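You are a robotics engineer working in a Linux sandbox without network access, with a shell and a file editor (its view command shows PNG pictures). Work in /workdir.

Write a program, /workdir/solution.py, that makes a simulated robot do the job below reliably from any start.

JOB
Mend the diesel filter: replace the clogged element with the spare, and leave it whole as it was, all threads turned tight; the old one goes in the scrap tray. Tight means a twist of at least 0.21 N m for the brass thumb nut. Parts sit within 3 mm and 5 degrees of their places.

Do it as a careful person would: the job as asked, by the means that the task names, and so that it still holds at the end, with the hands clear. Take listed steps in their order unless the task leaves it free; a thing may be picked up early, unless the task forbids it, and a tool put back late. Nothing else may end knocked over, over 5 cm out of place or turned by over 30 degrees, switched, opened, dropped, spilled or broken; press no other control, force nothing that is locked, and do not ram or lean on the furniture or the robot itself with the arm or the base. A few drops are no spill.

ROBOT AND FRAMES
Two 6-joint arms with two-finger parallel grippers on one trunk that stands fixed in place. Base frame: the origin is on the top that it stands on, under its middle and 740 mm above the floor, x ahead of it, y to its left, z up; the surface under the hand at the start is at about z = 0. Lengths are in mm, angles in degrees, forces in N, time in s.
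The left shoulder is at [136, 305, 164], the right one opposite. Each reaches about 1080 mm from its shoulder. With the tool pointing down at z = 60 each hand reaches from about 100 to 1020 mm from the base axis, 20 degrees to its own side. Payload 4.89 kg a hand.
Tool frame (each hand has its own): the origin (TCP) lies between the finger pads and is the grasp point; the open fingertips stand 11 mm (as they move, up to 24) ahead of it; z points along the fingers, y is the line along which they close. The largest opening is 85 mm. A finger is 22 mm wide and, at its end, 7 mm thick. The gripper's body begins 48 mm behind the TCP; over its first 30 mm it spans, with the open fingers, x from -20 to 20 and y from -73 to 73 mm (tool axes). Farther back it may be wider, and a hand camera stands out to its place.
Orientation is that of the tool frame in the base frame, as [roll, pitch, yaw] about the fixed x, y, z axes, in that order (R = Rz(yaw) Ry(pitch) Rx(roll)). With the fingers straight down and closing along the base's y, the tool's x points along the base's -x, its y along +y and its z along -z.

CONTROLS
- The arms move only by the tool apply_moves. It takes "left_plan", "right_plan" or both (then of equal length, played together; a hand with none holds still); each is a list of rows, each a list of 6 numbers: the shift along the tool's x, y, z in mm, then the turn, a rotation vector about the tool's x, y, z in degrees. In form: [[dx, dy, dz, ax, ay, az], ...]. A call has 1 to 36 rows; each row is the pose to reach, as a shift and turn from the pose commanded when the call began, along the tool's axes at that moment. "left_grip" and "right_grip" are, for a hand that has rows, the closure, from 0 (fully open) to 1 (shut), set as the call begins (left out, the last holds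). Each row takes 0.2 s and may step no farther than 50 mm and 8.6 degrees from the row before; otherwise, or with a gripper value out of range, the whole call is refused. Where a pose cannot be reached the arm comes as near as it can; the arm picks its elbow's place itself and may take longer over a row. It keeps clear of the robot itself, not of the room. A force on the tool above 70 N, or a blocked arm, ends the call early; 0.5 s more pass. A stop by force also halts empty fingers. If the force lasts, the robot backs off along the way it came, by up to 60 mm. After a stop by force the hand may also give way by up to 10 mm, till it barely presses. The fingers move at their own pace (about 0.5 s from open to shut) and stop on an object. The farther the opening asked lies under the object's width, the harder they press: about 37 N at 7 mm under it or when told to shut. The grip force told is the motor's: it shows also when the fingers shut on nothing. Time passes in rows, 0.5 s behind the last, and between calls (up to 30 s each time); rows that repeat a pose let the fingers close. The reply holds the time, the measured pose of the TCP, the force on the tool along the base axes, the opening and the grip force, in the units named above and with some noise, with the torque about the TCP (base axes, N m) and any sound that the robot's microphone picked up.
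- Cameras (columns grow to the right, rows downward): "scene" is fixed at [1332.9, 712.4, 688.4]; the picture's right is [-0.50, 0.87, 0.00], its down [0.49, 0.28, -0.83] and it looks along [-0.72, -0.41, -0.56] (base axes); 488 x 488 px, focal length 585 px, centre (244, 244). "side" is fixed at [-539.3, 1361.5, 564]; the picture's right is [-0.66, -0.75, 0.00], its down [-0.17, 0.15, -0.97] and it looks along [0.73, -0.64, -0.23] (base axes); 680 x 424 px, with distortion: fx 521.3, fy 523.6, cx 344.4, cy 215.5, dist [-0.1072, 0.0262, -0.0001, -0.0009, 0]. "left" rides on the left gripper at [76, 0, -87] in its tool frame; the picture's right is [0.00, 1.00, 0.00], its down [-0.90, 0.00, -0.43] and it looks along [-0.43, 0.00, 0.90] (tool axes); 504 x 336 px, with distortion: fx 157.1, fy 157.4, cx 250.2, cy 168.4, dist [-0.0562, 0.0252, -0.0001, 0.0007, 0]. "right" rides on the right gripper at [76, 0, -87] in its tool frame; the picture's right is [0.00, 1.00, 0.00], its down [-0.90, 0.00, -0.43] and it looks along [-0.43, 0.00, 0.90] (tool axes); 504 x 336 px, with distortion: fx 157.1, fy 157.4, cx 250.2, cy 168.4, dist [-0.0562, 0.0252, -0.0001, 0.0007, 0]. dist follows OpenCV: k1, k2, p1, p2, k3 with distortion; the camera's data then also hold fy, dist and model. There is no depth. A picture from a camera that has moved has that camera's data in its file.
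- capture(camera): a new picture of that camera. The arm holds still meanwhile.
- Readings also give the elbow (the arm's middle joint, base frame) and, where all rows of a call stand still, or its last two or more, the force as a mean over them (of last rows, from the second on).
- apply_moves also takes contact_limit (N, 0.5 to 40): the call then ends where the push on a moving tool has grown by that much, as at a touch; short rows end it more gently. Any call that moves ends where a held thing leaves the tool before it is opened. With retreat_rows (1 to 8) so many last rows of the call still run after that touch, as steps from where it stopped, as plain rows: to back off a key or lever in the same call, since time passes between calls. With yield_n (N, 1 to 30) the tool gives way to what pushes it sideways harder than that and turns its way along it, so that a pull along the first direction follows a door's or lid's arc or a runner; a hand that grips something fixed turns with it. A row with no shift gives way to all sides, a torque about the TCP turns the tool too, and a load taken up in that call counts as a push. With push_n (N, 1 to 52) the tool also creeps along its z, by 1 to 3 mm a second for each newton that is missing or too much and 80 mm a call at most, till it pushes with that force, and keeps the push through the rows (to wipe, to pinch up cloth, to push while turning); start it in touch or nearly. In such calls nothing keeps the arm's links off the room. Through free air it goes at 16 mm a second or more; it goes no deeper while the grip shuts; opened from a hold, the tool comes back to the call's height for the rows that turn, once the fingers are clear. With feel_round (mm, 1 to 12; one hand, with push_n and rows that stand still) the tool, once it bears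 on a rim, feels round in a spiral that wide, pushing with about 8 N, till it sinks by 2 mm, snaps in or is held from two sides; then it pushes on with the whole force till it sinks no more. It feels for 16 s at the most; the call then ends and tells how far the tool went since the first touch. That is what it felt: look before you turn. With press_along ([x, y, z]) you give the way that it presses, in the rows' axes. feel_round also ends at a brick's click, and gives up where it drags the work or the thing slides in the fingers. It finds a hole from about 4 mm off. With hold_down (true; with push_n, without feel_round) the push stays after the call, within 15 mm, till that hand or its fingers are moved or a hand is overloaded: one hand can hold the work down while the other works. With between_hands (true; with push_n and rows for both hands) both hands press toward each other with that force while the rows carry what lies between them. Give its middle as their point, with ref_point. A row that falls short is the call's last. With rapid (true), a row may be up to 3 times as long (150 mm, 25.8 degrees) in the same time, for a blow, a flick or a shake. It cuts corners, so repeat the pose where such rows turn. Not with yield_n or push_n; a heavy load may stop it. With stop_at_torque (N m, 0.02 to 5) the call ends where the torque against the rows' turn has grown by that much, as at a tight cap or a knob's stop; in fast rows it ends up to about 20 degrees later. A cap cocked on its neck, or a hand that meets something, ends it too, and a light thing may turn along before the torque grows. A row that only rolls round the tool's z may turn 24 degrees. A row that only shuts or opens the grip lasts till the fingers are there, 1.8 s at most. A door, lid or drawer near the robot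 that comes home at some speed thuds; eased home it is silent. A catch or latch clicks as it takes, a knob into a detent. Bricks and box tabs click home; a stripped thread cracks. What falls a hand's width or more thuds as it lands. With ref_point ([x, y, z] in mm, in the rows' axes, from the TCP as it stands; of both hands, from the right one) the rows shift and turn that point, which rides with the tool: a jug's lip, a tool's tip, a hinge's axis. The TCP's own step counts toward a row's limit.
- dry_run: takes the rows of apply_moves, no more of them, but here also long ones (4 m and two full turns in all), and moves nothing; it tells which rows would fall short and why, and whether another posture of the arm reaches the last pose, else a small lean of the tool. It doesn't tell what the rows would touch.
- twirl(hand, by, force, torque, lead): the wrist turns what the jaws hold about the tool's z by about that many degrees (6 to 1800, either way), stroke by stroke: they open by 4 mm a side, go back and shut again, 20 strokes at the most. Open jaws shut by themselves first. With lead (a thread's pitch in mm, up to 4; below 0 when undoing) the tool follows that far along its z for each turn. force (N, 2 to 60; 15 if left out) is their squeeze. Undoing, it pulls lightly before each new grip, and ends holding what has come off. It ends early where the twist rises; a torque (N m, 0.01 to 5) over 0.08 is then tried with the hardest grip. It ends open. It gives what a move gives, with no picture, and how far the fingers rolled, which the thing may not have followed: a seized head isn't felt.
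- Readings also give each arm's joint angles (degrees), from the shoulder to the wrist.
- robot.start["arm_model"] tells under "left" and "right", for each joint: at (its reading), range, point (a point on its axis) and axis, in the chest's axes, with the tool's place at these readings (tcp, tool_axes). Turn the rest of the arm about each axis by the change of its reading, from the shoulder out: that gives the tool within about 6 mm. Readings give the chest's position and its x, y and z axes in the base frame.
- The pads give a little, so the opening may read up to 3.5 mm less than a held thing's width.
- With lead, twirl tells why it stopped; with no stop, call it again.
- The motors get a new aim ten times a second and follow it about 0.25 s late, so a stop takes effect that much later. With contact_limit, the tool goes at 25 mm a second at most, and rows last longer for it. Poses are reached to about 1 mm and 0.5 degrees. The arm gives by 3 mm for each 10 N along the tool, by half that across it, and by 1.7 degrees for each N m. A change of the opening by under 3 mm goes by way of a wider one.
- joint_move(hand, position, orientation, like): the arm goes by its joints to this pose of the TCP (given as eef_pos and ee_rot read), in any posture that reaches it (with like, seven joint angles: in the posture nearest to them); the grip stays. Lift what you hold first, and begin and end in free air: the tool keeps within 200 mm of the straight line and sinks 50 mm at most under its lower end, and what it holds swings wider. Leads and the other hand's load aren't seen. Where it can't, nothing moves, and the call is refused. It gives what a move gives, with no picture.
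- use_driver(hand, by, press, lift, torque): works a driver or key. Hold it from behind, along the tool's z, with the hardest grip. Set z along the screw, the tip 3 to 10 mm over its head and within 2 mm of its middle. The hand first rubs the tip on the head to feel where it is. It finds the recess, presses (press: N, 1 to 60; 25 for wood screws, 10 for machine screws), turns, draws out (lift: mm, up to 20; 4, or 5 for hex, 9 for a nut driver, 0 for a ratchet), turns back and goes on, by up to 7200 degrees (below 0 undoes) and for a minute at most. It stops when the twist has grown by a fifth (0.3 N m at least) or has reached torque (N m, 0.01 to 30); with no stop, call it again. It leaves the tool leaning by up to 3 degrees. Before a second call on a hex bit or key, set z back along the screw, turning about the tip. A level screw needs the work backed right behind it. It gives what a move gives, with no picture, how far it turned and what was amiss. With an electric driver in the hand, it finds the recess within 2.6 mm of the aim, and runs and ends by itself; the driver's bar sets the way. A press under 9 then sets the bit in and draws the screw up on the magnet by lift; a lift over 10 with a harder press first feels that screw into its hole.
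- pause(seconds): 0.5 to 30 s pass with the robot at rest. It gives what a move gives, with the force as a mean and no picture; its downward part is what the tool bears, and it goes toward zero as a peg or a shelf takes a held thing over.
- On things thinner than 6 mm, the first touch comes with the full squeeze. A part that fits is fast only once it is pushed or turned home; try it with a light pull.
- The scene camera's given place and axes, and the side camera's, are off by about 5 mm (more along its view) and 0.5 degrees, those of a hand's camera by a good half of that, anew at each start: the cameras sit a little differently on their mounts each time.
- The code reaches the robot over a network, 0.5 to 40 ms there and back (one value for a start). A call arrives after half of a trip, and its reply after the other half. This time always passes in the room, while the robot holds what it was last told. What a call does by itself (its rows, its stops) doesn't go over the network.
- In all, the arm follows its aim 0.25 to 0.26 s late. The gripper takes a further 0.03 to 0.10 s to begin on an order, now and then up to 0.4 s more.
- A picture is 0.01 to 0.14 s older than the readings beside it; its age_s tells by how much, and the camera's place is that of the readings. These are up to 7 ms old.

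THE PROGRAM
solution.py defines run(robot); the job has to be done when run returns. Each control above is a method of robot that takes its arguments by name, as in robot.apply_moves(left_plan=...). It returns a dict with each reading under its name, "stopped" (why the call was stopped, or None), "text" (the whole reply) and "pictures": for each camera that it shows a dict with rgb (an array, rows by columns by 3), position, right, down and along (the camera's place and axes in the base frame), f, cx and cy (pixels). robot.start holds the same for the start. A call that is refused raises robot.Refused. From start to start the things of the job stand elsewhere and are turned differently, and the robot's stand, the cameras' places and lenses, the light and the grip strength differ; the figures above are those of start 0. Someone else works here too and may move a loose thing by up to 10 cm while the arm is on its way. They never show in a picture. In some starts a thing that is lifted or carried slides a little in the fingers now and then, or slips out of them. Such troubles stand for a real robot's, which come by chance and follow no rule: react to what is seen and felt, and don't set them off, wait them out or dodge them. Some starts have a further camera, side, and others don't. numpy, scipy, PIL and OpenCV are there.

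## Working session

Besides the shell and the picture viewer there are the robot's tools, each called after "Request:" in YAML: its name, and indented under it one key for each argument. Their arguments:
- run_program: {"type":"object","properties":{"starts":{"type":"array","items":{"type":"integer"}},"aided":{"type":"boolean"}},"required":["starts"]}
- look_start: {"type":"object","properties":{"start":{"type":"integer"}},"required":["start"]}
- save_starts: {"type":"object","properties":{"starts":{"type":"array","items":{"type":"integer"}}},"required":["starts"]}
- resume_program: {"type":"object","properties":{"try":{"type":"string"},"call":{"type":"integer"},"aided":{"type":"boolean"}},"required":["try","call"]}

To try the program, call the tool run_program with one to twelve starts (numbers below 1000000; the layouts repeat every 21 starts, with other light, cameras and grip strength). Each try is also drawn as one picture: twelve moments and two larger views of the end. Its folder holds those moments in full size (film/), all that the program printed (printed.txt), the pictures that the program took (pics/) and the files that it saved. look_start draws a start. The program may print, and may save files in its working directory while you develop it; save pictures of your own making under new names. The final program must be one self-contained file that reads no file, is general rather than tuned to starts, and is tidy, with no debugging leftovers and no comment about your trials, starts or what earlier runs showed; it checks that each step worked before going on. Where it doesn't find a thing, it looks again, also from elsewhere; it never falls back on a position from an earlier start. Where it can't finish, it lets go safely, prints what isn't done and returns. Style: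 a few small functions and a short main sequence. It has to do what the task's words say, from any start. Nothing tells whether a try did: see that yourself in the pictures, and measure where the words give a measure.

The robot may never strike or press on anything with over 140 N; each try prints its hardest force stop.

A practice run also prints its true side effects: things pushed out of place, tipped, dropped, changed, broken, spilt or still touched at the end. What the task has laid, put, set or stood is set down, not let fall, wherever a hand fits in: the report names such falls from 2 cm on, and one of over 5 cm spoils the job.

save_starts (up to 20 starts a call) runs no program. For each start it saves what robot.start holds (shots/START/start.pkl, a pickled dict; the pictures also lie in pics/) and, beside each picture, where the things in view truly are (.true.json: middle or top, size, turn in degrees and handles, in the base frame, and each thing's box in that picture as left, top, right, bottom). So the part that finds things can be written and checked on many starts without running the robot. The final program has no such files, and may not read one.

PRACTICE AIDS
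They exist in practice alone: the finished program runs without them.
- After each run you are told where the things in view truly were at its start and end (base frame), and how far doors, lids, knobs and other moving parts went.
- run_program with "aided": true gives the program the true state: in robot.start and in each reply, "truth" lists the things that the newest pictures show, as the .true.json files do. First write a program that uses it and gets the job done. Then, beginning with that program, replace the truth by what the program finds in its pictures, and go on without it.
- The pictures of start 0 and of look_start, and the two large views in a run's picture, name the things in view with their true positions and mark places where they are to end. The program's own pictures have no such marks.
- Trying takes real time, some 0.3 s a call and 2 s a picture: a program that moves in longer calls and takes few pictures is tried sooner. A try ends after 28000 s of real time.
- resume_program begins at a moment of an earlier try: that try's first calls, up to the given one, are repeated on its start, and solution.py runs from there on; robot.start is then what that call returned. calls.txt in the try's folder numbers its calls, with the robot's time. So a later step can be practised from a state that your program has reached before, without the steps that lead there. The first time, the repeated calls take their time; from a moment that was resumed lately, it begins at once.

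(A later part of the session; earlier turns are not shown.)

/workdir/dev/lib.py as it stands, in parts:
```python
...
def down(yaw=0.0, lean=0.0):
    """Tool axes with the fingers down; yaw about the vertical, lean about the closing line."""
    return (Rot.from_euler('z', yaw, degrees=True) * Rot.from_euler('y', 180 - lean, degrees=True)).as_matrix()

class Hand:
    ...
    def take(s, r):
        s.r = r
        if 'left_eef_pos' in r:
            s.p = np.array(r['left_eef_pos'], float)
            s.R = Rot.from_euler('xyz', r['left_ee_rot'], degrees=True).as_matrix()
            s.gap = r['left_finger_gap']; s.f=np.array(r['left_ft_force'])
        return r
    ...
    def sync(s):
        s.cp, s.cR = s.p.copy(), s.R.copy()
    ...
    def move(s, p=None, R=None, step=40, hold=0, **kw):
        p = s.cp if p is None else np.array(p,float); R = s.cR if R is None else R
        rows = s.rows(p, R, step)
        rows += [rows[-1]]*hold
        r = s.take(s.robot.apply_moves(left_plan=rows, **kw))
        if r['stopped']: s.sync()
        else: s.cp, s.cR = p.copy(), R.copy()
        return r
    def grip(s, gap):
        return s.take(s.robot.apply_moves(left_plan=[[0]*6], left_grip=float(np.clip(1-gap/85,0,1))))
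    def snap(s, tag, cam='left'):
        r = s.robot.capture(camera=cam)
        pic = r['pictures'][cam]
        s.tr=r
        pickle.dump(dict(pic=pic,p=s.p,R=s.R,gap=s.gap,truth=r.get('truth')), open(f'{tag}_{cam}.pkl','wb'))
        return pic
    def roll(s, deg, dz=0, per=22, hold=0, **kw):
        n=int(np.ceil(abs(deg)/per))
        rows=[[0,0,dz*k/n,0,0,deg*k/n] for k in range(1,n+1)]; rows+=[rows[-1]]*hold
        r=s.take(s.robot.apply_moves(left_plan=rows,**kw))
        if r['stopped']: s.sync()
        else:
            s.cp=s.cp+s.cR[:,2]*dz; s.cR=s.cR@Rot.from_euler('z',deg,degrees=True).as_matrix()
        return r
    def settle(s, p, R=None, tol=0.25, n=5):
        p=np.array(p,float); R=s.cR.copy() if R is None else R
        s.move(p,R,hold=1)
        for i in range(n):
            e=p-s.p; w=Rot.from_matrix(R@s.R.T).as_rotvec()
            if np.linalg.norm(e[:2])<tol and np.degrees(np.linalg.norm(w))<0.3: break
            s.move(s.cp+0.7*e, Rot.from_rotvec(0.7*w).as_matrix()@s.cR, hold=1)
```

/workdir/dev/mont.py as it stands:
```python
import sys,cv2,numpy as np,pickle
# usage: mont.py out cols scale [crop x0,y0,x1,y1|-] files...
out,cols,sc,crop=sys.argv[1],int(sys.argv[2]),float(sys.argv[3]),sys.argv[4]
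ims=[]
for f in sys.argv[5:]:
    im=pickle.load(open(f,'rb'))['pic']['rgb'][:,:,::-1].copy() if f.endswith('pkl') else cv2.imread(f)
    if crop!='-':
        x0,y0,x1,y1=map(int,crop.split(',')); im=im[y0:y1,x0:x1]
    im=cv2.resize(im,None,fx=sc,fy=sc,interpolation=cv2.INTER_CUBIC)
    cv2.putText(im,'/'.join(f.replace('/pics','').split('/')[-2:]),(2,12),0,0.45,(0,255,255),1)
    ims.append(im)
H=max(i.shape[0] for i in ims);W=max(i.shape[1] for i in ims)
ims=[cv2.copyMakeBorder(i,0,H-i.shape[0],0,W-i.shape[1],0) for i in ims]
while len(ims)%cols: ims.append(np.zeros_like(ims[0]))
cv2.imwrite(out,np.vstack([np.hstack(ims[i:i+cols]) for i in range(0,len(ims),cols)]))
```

View /tmp/m.png

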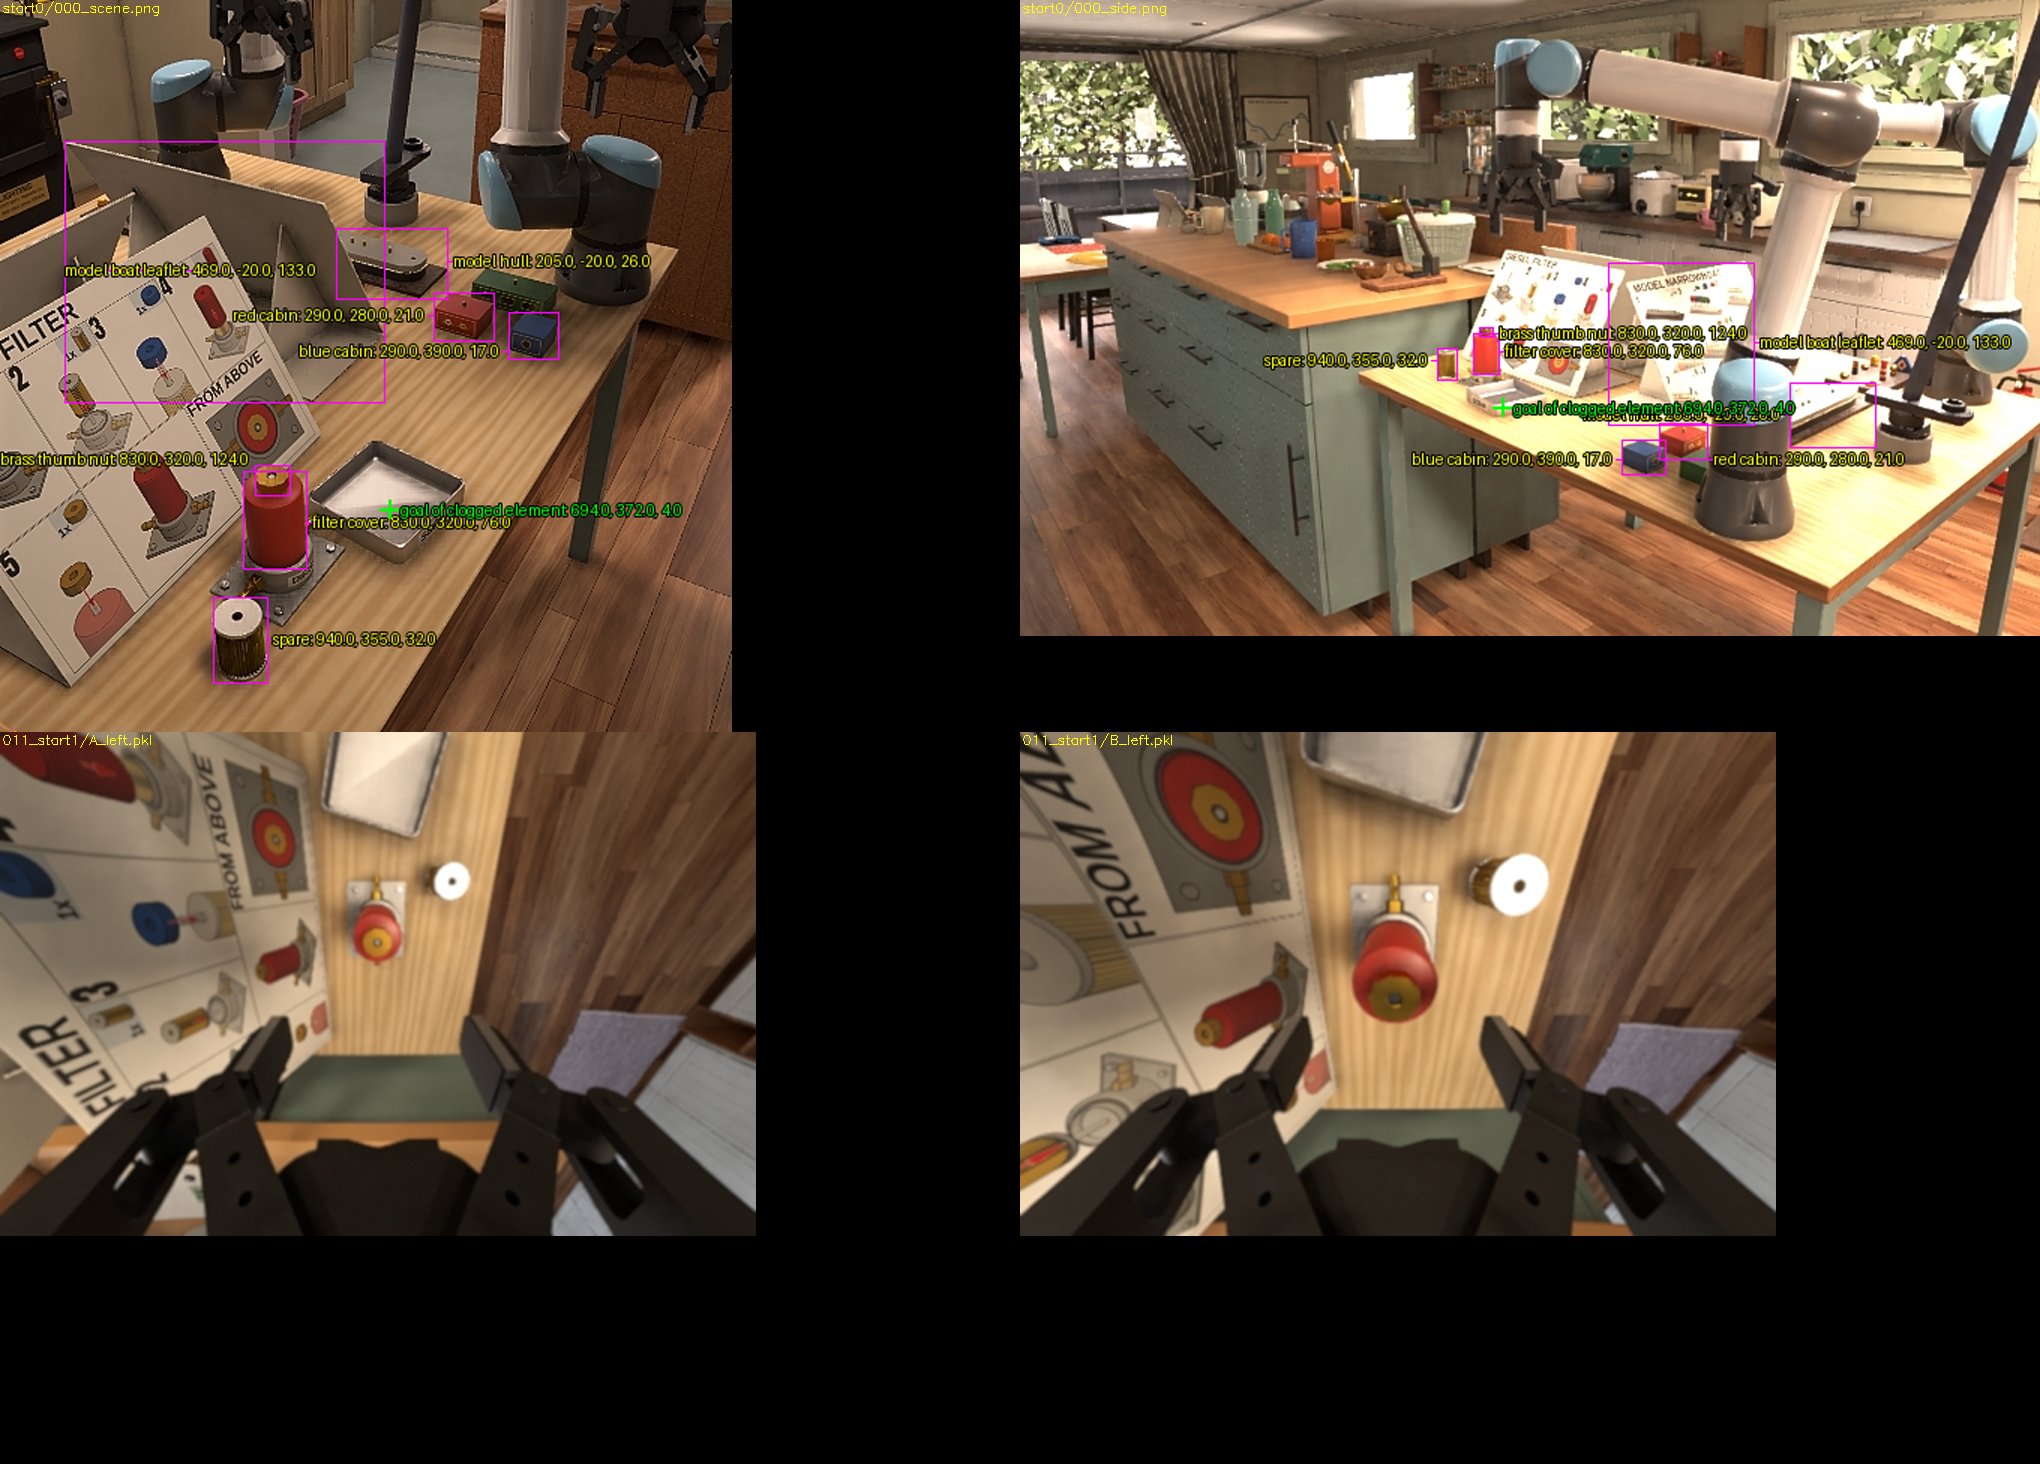

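View /tmp/m2.png

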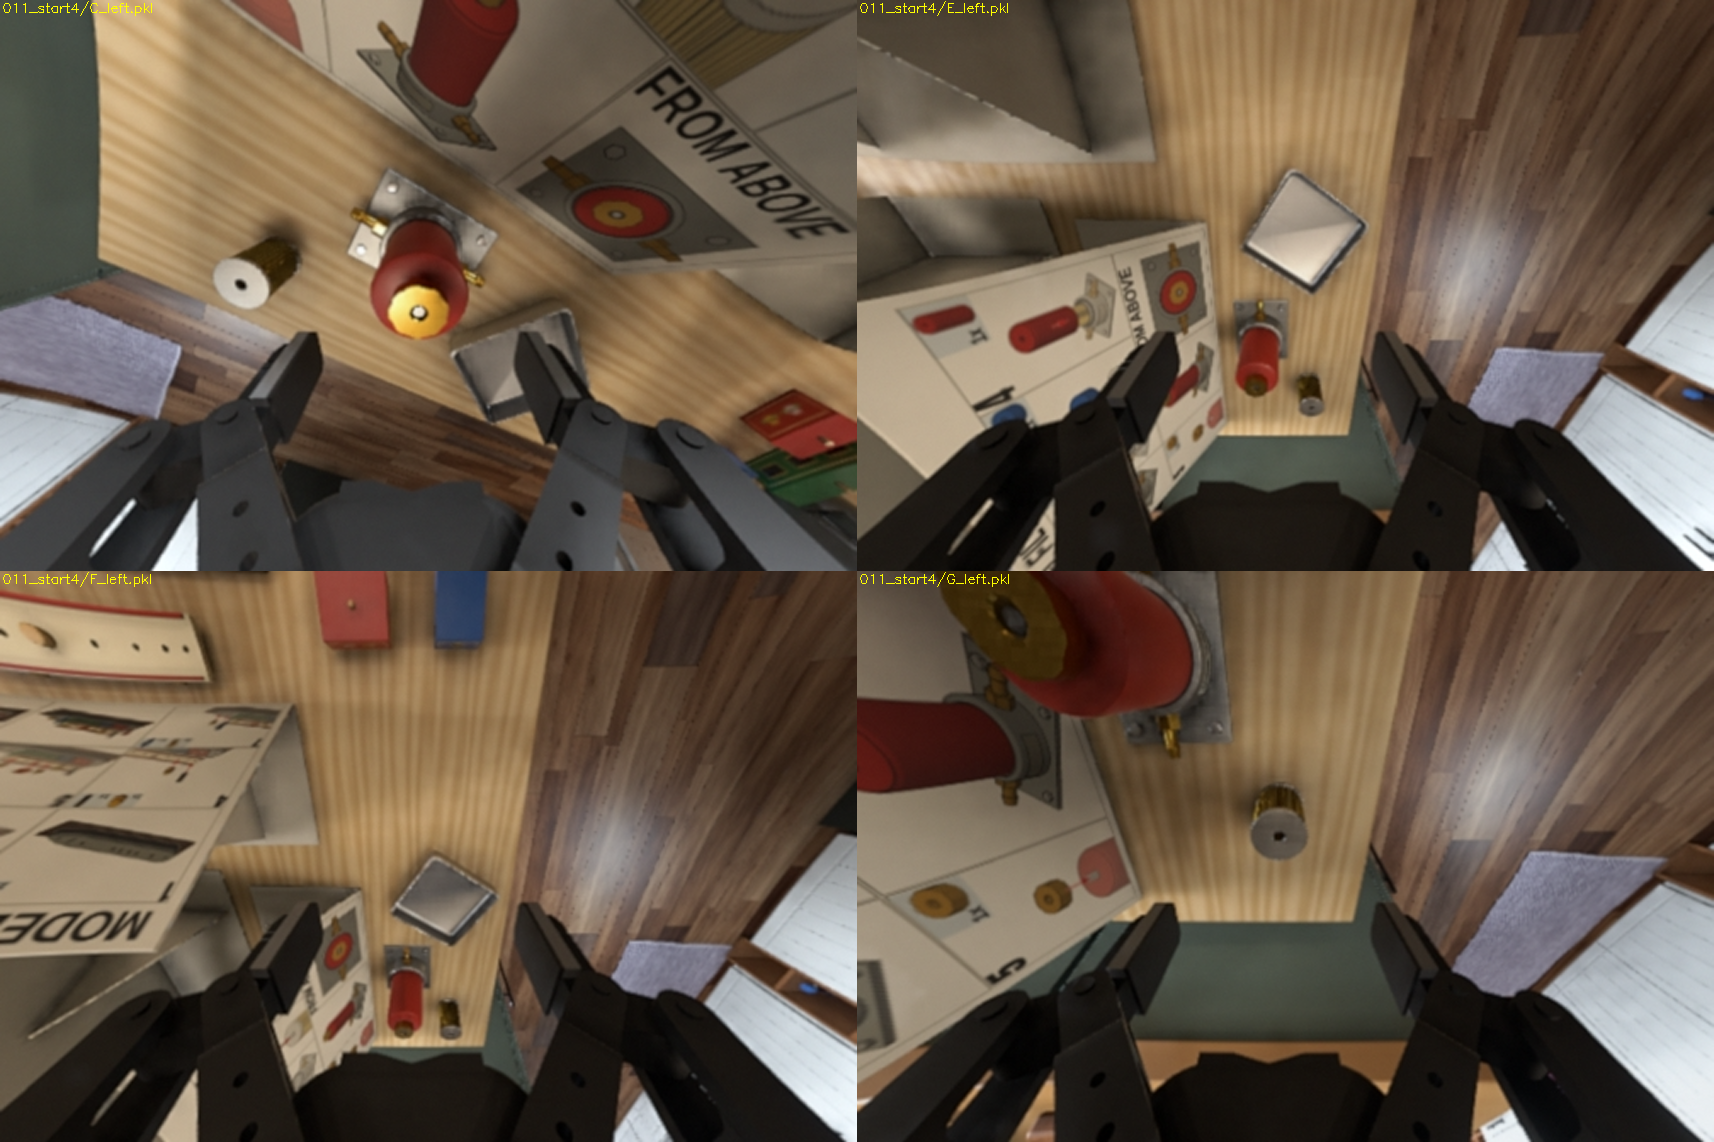

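```bash
cd /workdir; sed -n '/^def run/,$p' runs/010_start0/solution.py; cut -c1-230 runs/010_start0/printed.txt | tail -60
```

```text
def run(robot):
    h=Hand(robot)
    tot=0
    for lim in (0.1,0.15,0.2,0.25,0.3,0.35,0.4,0.5,0.6,0.7,0.8,1.0,1.3):
        h.grip(42); h.move([830,320,143],down(90)); h.settle([830,320,143],down(90),n=2); h.grip(20)
        R0=h.R.copy(); h.show('  before')
        r=h.roll(170,per=5,stop_at_torque=lim)
        d=np.degrees(Rot.from_matrix(R0.T@h.R).as_rotvec()[2]); tot+=d
        h.show(f'lim {lim} turned {d:.1f} total {tot:.1f}')
        h.snap('k'); truth(h.tr,'brass','filter cover')
        if 'crack' in r['text']: brief(r); break
  before t 313.2 [829.9, 320.5, 143.0] [179.9, 0.0, -89.9] F [0.2, -0.07, 0.56] T [0.02, -0.03, 0.0] gap 30.8 37.0  
lim 0.1 turned 87.6 total 87.6 t 317.5 [830.5, 319.9, 142.7] [-180.0, 0.1, -177.5] F [-0.6, 0.0, 0.2] T [0.03, -0.01, -0.09] gap 30.8 36.9 stopped in row 19 (left hand): the torque grew by the amount asked; the commanded pose is n
     T filter cover [830.0, 320.0, 76.0] -146.0 0 [35.0, 116.0]
     T brass thumb nut [830.0, 320.0, 124.0] -102.0 0 [116.0, 131.0]
  before t 324.8 [830.0, 319.1, 143.4] [179.8, 0.2, -89.8] F [-3.54, 0.26, 0.59] T [0.02, 0.08, 0.05] gap 31.0 37.2  
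lim 0.15 turned 6.9 total 94.5 t 325.9 [829.9, 319.1, 143.4] [179.9, 0.2, -96.7] F [-0.3, 0.8, -0.2] T [0.01, 0.01, 0.03] gap 31.0 36.6 stopped in row 3 (left hand): the torque grew by the amount asked; the commanded pose is now t
     T filter cover [830.0, 320.0, 76.0] -146.0 0 [35.0, 116.0]
     T brass thumb nut [830.0, 320.0, 123.0] -110.0 0 [116.0, 131.0]
  before t 331.2 [830.0, 320.5, 143.5] [180.0, 0.0, -90.1] F [0.95, 0.15, 0.37] T [0.02, -0.1, -0.01] gap 31.6 37.1  
lim 0.2 turned 6.2 total 100.7 t 332.2 [830.0, 320.4, 143.3] [-179.9, 0.0, -96.3] F [-0.1, -1.0, 1.0] T [0.01, -0.05, -0.19] gap 30.9 36.8 stopped in row 3 (left hand): the torque grew by the amount asked; the commanded pose is no
     T filter cover [830.0, 320.0, 76.0] -146.0 0 [35.0, 116.0]
     T brass thumb nut [830.0, 320.0, 123.0] -112.0 0 [116.0, 131.0]
  before t 337.5 [830.2, 320.3, 143.5] [-179.9, 0.0, -90.1] F [0.3, 0.36, 0.56] T [-0.01, 0.0, -0.03] gap 31.3 37.0  
lim 0.25 turned 8.9 total 109.6 t 338.6 [830.1, 320.1, 143.4] [-179.7, 0.1, -99.0] F [-0.3, -0.9, 2.5] T [0.0, 0.01, -0.15] gap 30.9 36.8 stopped in row 4 (left hand): the torque grew by the amount asked; the commanded pose is now
     T filter cover [830.0, 320.0, 76.0] -146.0 0 [35.0, 116.0]
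     T brass thumb nut [830.0, 320.0, 123.0] -114.0 0 [116.0, 131.0]
  before t 344.1 [830.0, 319.7, 142.7] [179.9, -0.2, -90.3] F [0.72, -0.24, 0.34] T [0.0, -0.14, 0.0] gap 31.9 36.9  
lim 0.3 turned 10.6 total 120.2 t 345.4 [830.2, 320.9, 142.6] [-180.0, 0.1, -100.9] F [-0.9, -0.8, 1.0] T [-0.06, 0.1, -0.17] gap 30.5 36.7 stopped in row 3 (left hand): the torque grew by the amount asked; the commanded pose is n
     T filter cover [830.0, 320.0, 76.0] -146.0 0 [35.0, 116.0]
     T brass thumb nut [830.0, 320.0, 123.0] -116.0 0 [116.0, 131.0]
  before t 350.0 [830.2, 320.1, 142.2] [-179.9, 0.1, -89.9] F [1.22, -0.42, 0.78] T [-0.02, 0.02, 0.02] gap 32.1 36.7  
lim 0.35 turned 12.9 total 133.1 t 351.6 [830.3, 320.2, 142.3] [-179.9, 0.1, -102.8] F [-0.7, 0.5, 0.6] T [-0.03, 0.06, -0.15] gap 30.7 37.0 stopped in row 4 (left hand): the torque grew by the amount asked; the commanded pose is 
     T filter cover [830.0, 320.0, 76.0] -146.0 0 [35.0, 116.0]
     T brass thumb nut [830.0, 320.0, 123.0] -118.0 0 [116.0, 131.0]
  before t 357.1 [830.0, 320.2, 143.1] [179.8, -0.1, -90.2] F [0.78, -0.2, 0.12] T [0.08, -0.27, 0.0] gap 32.2 36.8  
lim 0.4 turned 15.4 total 148.5 t 358.9 [830.0, 320.4, 143.0] [179.9, -0.1, -105.6] F [0.2, 0.6, 1.4] T [-0.06, -0.07, -0.22] gap 30.7 36.7 stopped in row 4 (left hand): the torque grew by the amount asked; the commanded pose is n
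     T filter cover [830.0, 320.0, 76.0] -146.0 0 [35.0, 116.0]
     T brass thumb nut [830.0, 320.0, 123.0] -120.0 0 [116.0, 131.0]
  before t 364.4 [830.0, 320.4, 142.7] [-179.8, 0.1, -89.8] F [-1.01, -0.49, 0.23] T [-0.03, -0.12, -0.01] gap 32.1 36.4  
lim 0.5 turned 20.3 total 168.8 t 366.5 [830.3, 320.6, 142.9] [-179.9, 0.2, -110.1] F [-0.1, -0.5, -1.0] T [0.01, -0.03, -0.19] gap 31.1 36.8 stopped in row 5 (left hand): the torque grew by the amount asked; the commanded pose is
     T filter cover [830.0, 320.0, 76.0] -146.0 0 [35.0, 116.0]
     T brass thumb nut [830.0, 320.0, 123.0] -124.0 0 [116.0, 131.0]
  before t 372.2 [830.0, 320.3, 143.6] [-179.9, 0.0, -89.9] F [1.76, 0.27, 0.73] T [-0.03, -0.14, -0.07] gap 32.1 36.7  
lim 0.6 turned 169.7 total 338.5 t 381.9 [830.1, 319.4, 142.6] [180.0, 0.2, 100.4] F [0.1, -0.2, -0.6] T [-0.03, -0.02, 0.11] gap 31.2 36.3  
     T filter cover [830.0, 320.0, 76.0] -146.0 0 [35.0, 116.0]
     T brass thumb nut [830.0, 320.0, 123.0] -126.0 0 [116.0, 131.0]
  before t 391.4 [830.1, 319.6, 143.7] [-179.8, 0.0, -89.8] F [1.42, 0.26, 0.86] T [0.03, 0.16, 0.04] gap 31.7 36.3  
lim 0.7 turned 170.0 total 508.5 t 402.3 [830.1, 319.6, 143.5] [-179.9, 0.0, 100.2] F [-0.6, 0.2, -0.9] T [-0.04, 0.0, 0.02] gap 31.4 36.4  
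     T filter cover [830.0, 320.0, 76.0] -146.0 0 [35.0, 116.0]
     T brass thumb nut [830.0, 320.0, 123.0] -128.0 0 [116.0, 131.0]
  before t 410.9 [830.0, 320.1, 143.0] [179.9, 0.1, -89.9] F [-0.05, -0.14, 0.04] T [0.07, 0.15, -0.01] gap 31.7 36.9  
lim 0.8 turned 170.0 total 678.5 t 420.6 [830.0, 319.8, 142.9] [179.9, 0.1, 100.1] F [0.8, -0.1, 0.1] T [0.01, -0.04, -0.02] gap 31.3 37.1  
     T filter cover [830.0, 320.0, 76.0] -146.0 0 [35.0, 116.0]
     T brass thumb nut [830.0, 320.0, 123.0] -129.0 0 [116.0, 131.0]
  before t 430.1 [829.9, 318.9, 144.0] [179.9, -0.1, -89.8] F [1.84, -1.33, 0.37] T [-0.01, -0.04, 0.0] gap 31.6 36.9  
lim 1.0 turned 169.9 total 848.4 t 439.4 [830.1, 318.9, 143.1] [-179.9, 0.0, 100.3] F [0.8, 0.5, -0.2] T [-0.04, 0.08, 0.07] gap 31.6 36.7  
     T filter cover [830.0, 320.0, 76.0] -146.0 0 [35.0, 116.0]
     T brass thumb nut [830.0, 320.0, 123.0] -130.0 0 [116.0, 131.0]
  before t 448.9 [830.0, 320.0, 142.6] [-179.9, -0.3, -90.0] F [0.37, -0.05, 0.43] T [0.02, 0.24, 0.08] gap 31.6 36.4  
lim 1.3 turned 170.0 total 1018.4 t 456.2 [829.9, 319.9, 142.8] [179.6, -0.1, 100.0] F [3.3, 2.9, -0.1] T [0.03, 0.05, 0.09] gap 31.6 36.8  
     T filter cover [830.0, 320.0, 76.0] -146.0 0 [35.0, 116.0]
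     T brass thumb nut [830.0, 320.0, 123.0] -131.0 0 [116.0, 131.0]
```

```bash
cd /workdir; python dev/mont.py /tmp/m.png 4 2 130,60,380,300 runs/005_start0/n{0,2,4}_left.pkl runs/005_start0/c{0,3,5}_left.pkl runs/006_start0/r{0,3,8}_left.pkl runs/006_start0/e{0,3,7}_left.pkl runs/006_start0/s{0,4,6}_left.pkl runs/007_start0/s7_left.pkl
```

```text
(no output)
```

View /tmp/m.png

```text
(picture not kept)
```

```bash
cd /workdir; cat > dev/f1.py <<'EOF'

# name: truth name, width, height, TCP over foot, foot z on the filter
PARTS=dict(nut=('brass thumb nut',32,15,27,116), cover=('filter cover',59,81,70,35), ring=('pressure ring',33,12,26,99),
           old=('clogged element',44,64,57,35), spare=('spare',44,64,57,35))
C=np.array([830.,320.]); TOP=129; N=[0]
def things(r):
    t=r.get('truth') or []
    return {x['name']:x for x in (t['things'] if isinstance(t,dict) else t)}
def look(h,tag,part):
    N[0]+=1; h.snap(f'{N[0]:03d}_{part}_{tag}')
    t=things(h.tr).get(PARTS[part][0])
    if t is None: print(N[0],part,tag,'not seen'); return None
    rel=h.R.T@(np.array(t['centre'])-h.p)
    print(N[0],part,tag,'t',h.r.get('clock'),t['centre'],'tilt',t['tilt'],'rel',rel.round(1),'gap',h.gap)
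    return t
def yaw_of(h): return np.degrees(np.arctan2(-h.cR[0,1],h.cR[1,1]))
def note(h,tag):
    r=h.r; s=r['stopped']; extra={k:v for k,v in r.items() if not k.startswith(('left','right','chest','clock','text','stopped','truth','pictures'))}
    print('   ',tag,r['clock'],h.p,'F',r.get('left_mean force',r['left_ft_force']),'Tz',r['left_ft_torque'][2],'gap',h.gap,r['left_grip_force'],(s or '')[:70],extra or '')
class Lost(Exception): pass
def held(h,part,tag):
    if h.gap<PARTS[part][1]-6:
        print('LOST',part,tag); print(h.r['text'][-400:]); h.snap('lost_scene','scene'); print(things(h.tr).get(PARTS[part][0])); look(h,'lost',part); raise Lost
def unscrew(h):
    h.grip(44); h.move([*C,143],down(0)); z=143
    h.roll(160)
    for k in range(10):
        h.settle([*C,z],down(-160),tol=0.6,n=2); h.grip(20)
        h.roll(-320,dz=-1.11); z+=1.11
        if h.r['stopped']: note(h,'stroke')
        if k>=4:
            r=h.move(h.cp+[0,0,8],step=4,contact_limit=5); note(h,f'pull{k}')
            if not r['stopped']: break
        h.grip(44); h.roll(320)
    h.move(h.cp+[0,0,15]); h.roll(160); held(h,'nut','off')
def park(h,part,xy,floor=0):
    _,w,H,g,z0=PARTS[part]
    h.move([*h.cp[:2],145+g+(6 if part=='nut' else 0)]); held(h,part,'lift'); look(h,'lifted',part)
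    h.move([*xy,h.cp[2]],down(0)); held(h,part,'carry')
    h.move([*xy,floor+g+25]); held(h,part,'lower'); look(h,'low',part)
    h.move([*xy,floor+g-6],step=5,contact_limit=4); note(h,'set')
    h.grip(min(w+22,85)); h.move([*xy,floor+H+50]); look(h,'parked',part)
    h.move([*xy,200],step=48)
def take_off(h,part):
    _,w,H,g,z0=PARTS[part]
    h.grip(min(w+22,85)); h.move([*C,175],down(0),step=48); look(h,'onstud',part)
    h.move([*C,z0+g+20]); h.settle([*C,z0+g],tol=0.6,n=2); h.grip(w-12); note(h,'grip'); look(h,'gripped',part)
    h.move([*C,138+g],step=15,yield_n=3); note(h,'up'); h.sync()
def pick(h,part,xy):
    _,w,H,g,z0=PARTS[part]; xy=np.array(xy[:2],float)
    h.grip(85)
    for k in range(4):
        lean=np.clip((np.hypot(xy[0]-60,xy[1]-420)-850)/4.5,0,35); R=down(0,lean)
        if k==0: h.move([*h.cp[:2],max(h.cp[2],200)]); h.move([*(xy-R[:2,2]*130),200],R,step=48)
        h.move(np.r_[xy,H]-R[:,2]*50,R); t=look(h,'hover',part)
        if t is None: raise Lost
        if np.hypot(*(t['centre'][:2]-xy))>8: print('MOVED',part); xy=np.array(t['centre'][:2]); h.move(h.cp+[0,0,60]); continue
        xy=np.array(t['centre'][:2]); break
    h.grip(min(w+22,85))
    off=np.array([-10*np.sin(np.radians(lean)),0,0])*0
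    h.move(np.r_[xy,g]-R[:,2]*12,R,step=10,contact_limit=5); note(h,'approach')
    h.settle(np.r_[xy,g],R,tol=0.5,n=2); t=look(h,'around',part)
    h.grip(w-12); note(h,'grip'); t=look(h,'gripped',part)
    h.move(h.cp+[0,0,20],step=10); held(h,part,'lift0')
    h.move([*(h.cp[:2]-R[:2,2]*100),145+g]); held(h,part,'lift'); look(h,'lifted',part)
    return R
def put_on(h,part,R,err):
    _,w,H,g,z0=PARTS[part]
    h.move([*C,145+g],R); held(h,part,'carry'); h.settle([*C,TOP+6+g],R); t=look(h,'over',part)
    aim=C+err
    reach={'cover':H-4}.get(part,0); press=list(map(float,R.T@[0,0,-1]))
    if part=='cover':
        h.move([*aim,TOP+g-reach+6],step=10,contact_limit=4); note(h,'skirt')
    h.settle([*aim,TOP+g-reach+3],R,n=3)
    deep=max(z0,TOP-reach-9)
    r=h.move([*aim,deep+g-1],step=2,contact_limit=3); note(h,'enter')
    if r['stopped'] and h.p[2]-g+reach>TOP-3:
        h.take(h.robot.apply_moves(left_plan=[[0]*6]*2,push_n=6,feel_round=4,press_along=press)); h.sync(); note(h,'feel')
    look(h,'entered',part)
    if part=='nut': return
    if h.p[2]>z0+g+8:
        h.move([*h.p[:2],z0+g+6],step=6,yield_n=2); h.sync(); note(h,'slide')
    h.move([*h.p[:2],z0+g-4],step=2,contact_limit=6); note(h,'seat'); look(h,'seated',part)
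    h.grip(min(w+22,85)); h.move(h.cp-R[:,2]*30); h.move([*C,175],down(0)); look(h,'done',part)
def screw(h):
    z=h.p[2]
    h.take(h.robot.apply_moves(left_plan=[[0,0,0,0,0,20*k] for k in range(1,9)],push_n=4)); h.sync(); note(h,'first'); z=h.p[2]
    for k in range(10):
        h.grip(44); h.move([*C,z],down(-160)); h.roll(-320); h.settle([*C,max(z,143)],down(160),tol=0.6,n=2); h.grip(20)
        if k<1:
            h.take(h.robot.apply_moves(left_plan=[[0,0,0,0,0,20*k] for k in range(1,17)],push_n=4)); h.sync(); z=h.p[2]; note(h,'pushed'); continue
        r=h.roll(320,dz=1.11,per=10,stop_at_torque=0.22); z-=1.11; note(h,f'stroke{k}')
        if r['stopped']: break
    look(h,'seat','nut')
    h.grip(44); h.roll(yaw_of(h)); h.settle([*C,143],down(0),tol=0.6,n=2); h.grip(20)
    for k in range(14):
        h.roll(3,hold=2); note(h,'twist')
        if h.r['left_ft_torque'][2]>0.36: break
    h.grip(60); h.move([*C,200],down(0)); look(h,'end','nut')
def run(robot):
    h=Hand(robot); T=things(robot.start)
    spots=dict(nut=(525,430),cover=(450,300),ring=(420,430))
    rng=np.random.default_rng(int(abs(h.p[0]*10)))
    def err():
        a=rng.uniform(0,6.28); e=rng.uniform(0,2.5)*np.array([np.cos(a),np.sin(a)]); print('err',e.round(1)); return e
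    try:
        h.move([*C,300],down(0),step=48); look(h,'A','nut'); T.update(things(h.tr))
        h.move([*C,170],step=48); look(h,'B','nut')
        unscrew(h); park(h,'nut',spots['nut'])
        for p in ('cover','ring'): take_off(h,p); park(h,p,spots[p])
        take_off(h,'old'); h.snap('tray','scene'); T.update(things(h.tr)); park(h,'old',T['scrap tray']['top'][:2],4)
        put_on(h,'spare',pick(h,'spare',T['spare']['centre']),err())
        for p in ('ring','cover','nut'): put_on(h,p,pick(h,p,spots[p]),err())
        screw(h)
    except Lost:
        h.grip(85); h.move([*h.cp[:2],300],down(0))
        for i,x in enumerate((830,640,480)):
            h.move([x,350,300],step=48); h.snap(f'lost{i}')
        print('gave up')
EOF
cat dev/lib.py dev/f1.py > solution.py; python -c "import solution"; grep -h -o '"name": "[a-z ]*"' -r runs/*/pics shots/*/pics 2>/dev/null | sort | uniq -c; python - <<'EOF'
import pickle
d=pickle.load(open('/workdir/runs/006_start0/r8_left.pkl','rb'));t=d['truth']
print([ (x['name'],x.get('centre'),x['size']) for x in (t['things'] if isinstance(t,dict) else t)])
d=pickle.load(open('/workdir/runs/006_start0/e7_left.pkl','rb'));t=d['truth']
print([ (x['name'],x.get('centre'),x['size']) for x in (t['things'] if isinstance(t,dict) else t)])
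EOF
```

```text
      4 "name": "black relay"
     64 "name": "blue cabin"
     84 "name": "brass thumb nut"
     84 "name": "cabin roof"
      8 "name": "diesel filter leaflet"
     84 "name": "filter cover"
     12 "name": "fuse box leaflet"
     12 "name": "large blue fuse"
     16 "name": "large orange fuse"
     84 "name": "model boat leaflet"
     40 "name": "model hull"
     44 "name": "red cabin"
     48 "name": "roof rest"
    136 "name": "scrap tray"
     84 "name": "spare"
[('spare', [940.0, 355.0, 32.0], [44.0, 44.0, 64.0]), ('pressure ring', [499.0, 431.0, 6.0], [34.0, 32.0, 12.0]), ('filter cover', [480.0, 302.0, 41.0], [59.0, 59.0, 81.0]), ('brass thumb nut', [789.0, 450.0, 8.0], [32.0, 32.0, 15.0]), ('scrap tray', None, [116.0, 116.0]), ('scrap tray', [694.0, 372.0, 15.0], [130.0, 130.0, 30.0]), ('blue cabin', [290.0, 390.0, 17.0], [50.0, 56.0, 34.0]), ('red cabin', [290.0, 280.0, 21.0], [70.0, 56.0, 42.0]), ('model boat leaflet', [469.0, -20.0, 133.0], [420.0, 193.0, 265.0]), ('cabin roof', [322.0, -20.0, 21.0], [245.0, 58.0, 17.0]), ('model hull', [205.0, -20.0, 26.0], [420.0, 100.0, 51.0]), ('diesel filter leaflet', [831.0, 143.0, 133.0], [420.0, 193.0, 265.0])]
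[('spare', [940.0, 355.0, 32.0], [44.0, 44.0, 64.0]), ('pressure ring', [499.0, 431.0, 6.0], [34.0, 32.0, 12.0]), ('filter cover', [480.0, 302.0, 41.0], [59.0, 59.0, 81.0]), ('brass thumb nut', [789.0, 450.0, 8.0], [32.0, 32.0, 15.0]), ('clogged element', [695.0, 372.0, 36.0], [44.0, 44.0, 64.0]), ('scrap tray', None, [116.0, 116.0]), ('scrap tray', [694.0, 372.0, 15.0], [130.0, 130.0, 30.0]), ('diesel filter leaflet', [831.0, 143.0, 133.0], [420.0, 193.0, 265.0]), ('model boat leaflet', [469.0, -20.0, 133.0], [420.0, 193.0, 265.0]), ('cabin roof', [322.0, -20.0, 21.0], [245.0, 58.0, 17.0]), ('model hull', [205.0, -20.0, 26.0], [420.0, 100.0, 51.0]), ('blue cabin', [290.0, 390.0, 17.0], [50.0, 56.0, 34.0]), ('red cabin', [290.0, 280.0, 21.0], [70.0, 56.0, 42.0])]
```

```bash
cd /workdir; sed -i "s/T\['scrap tray'\]\['top'\]\[:2\]/(T['scrap tray'].get('top') or T['scrap tray']['centre'])[:2]/" dev/f1.py; cat dev/lib.py dev/f1.py > solution.py; python -c "import solution"
```

```text
(no output)
```

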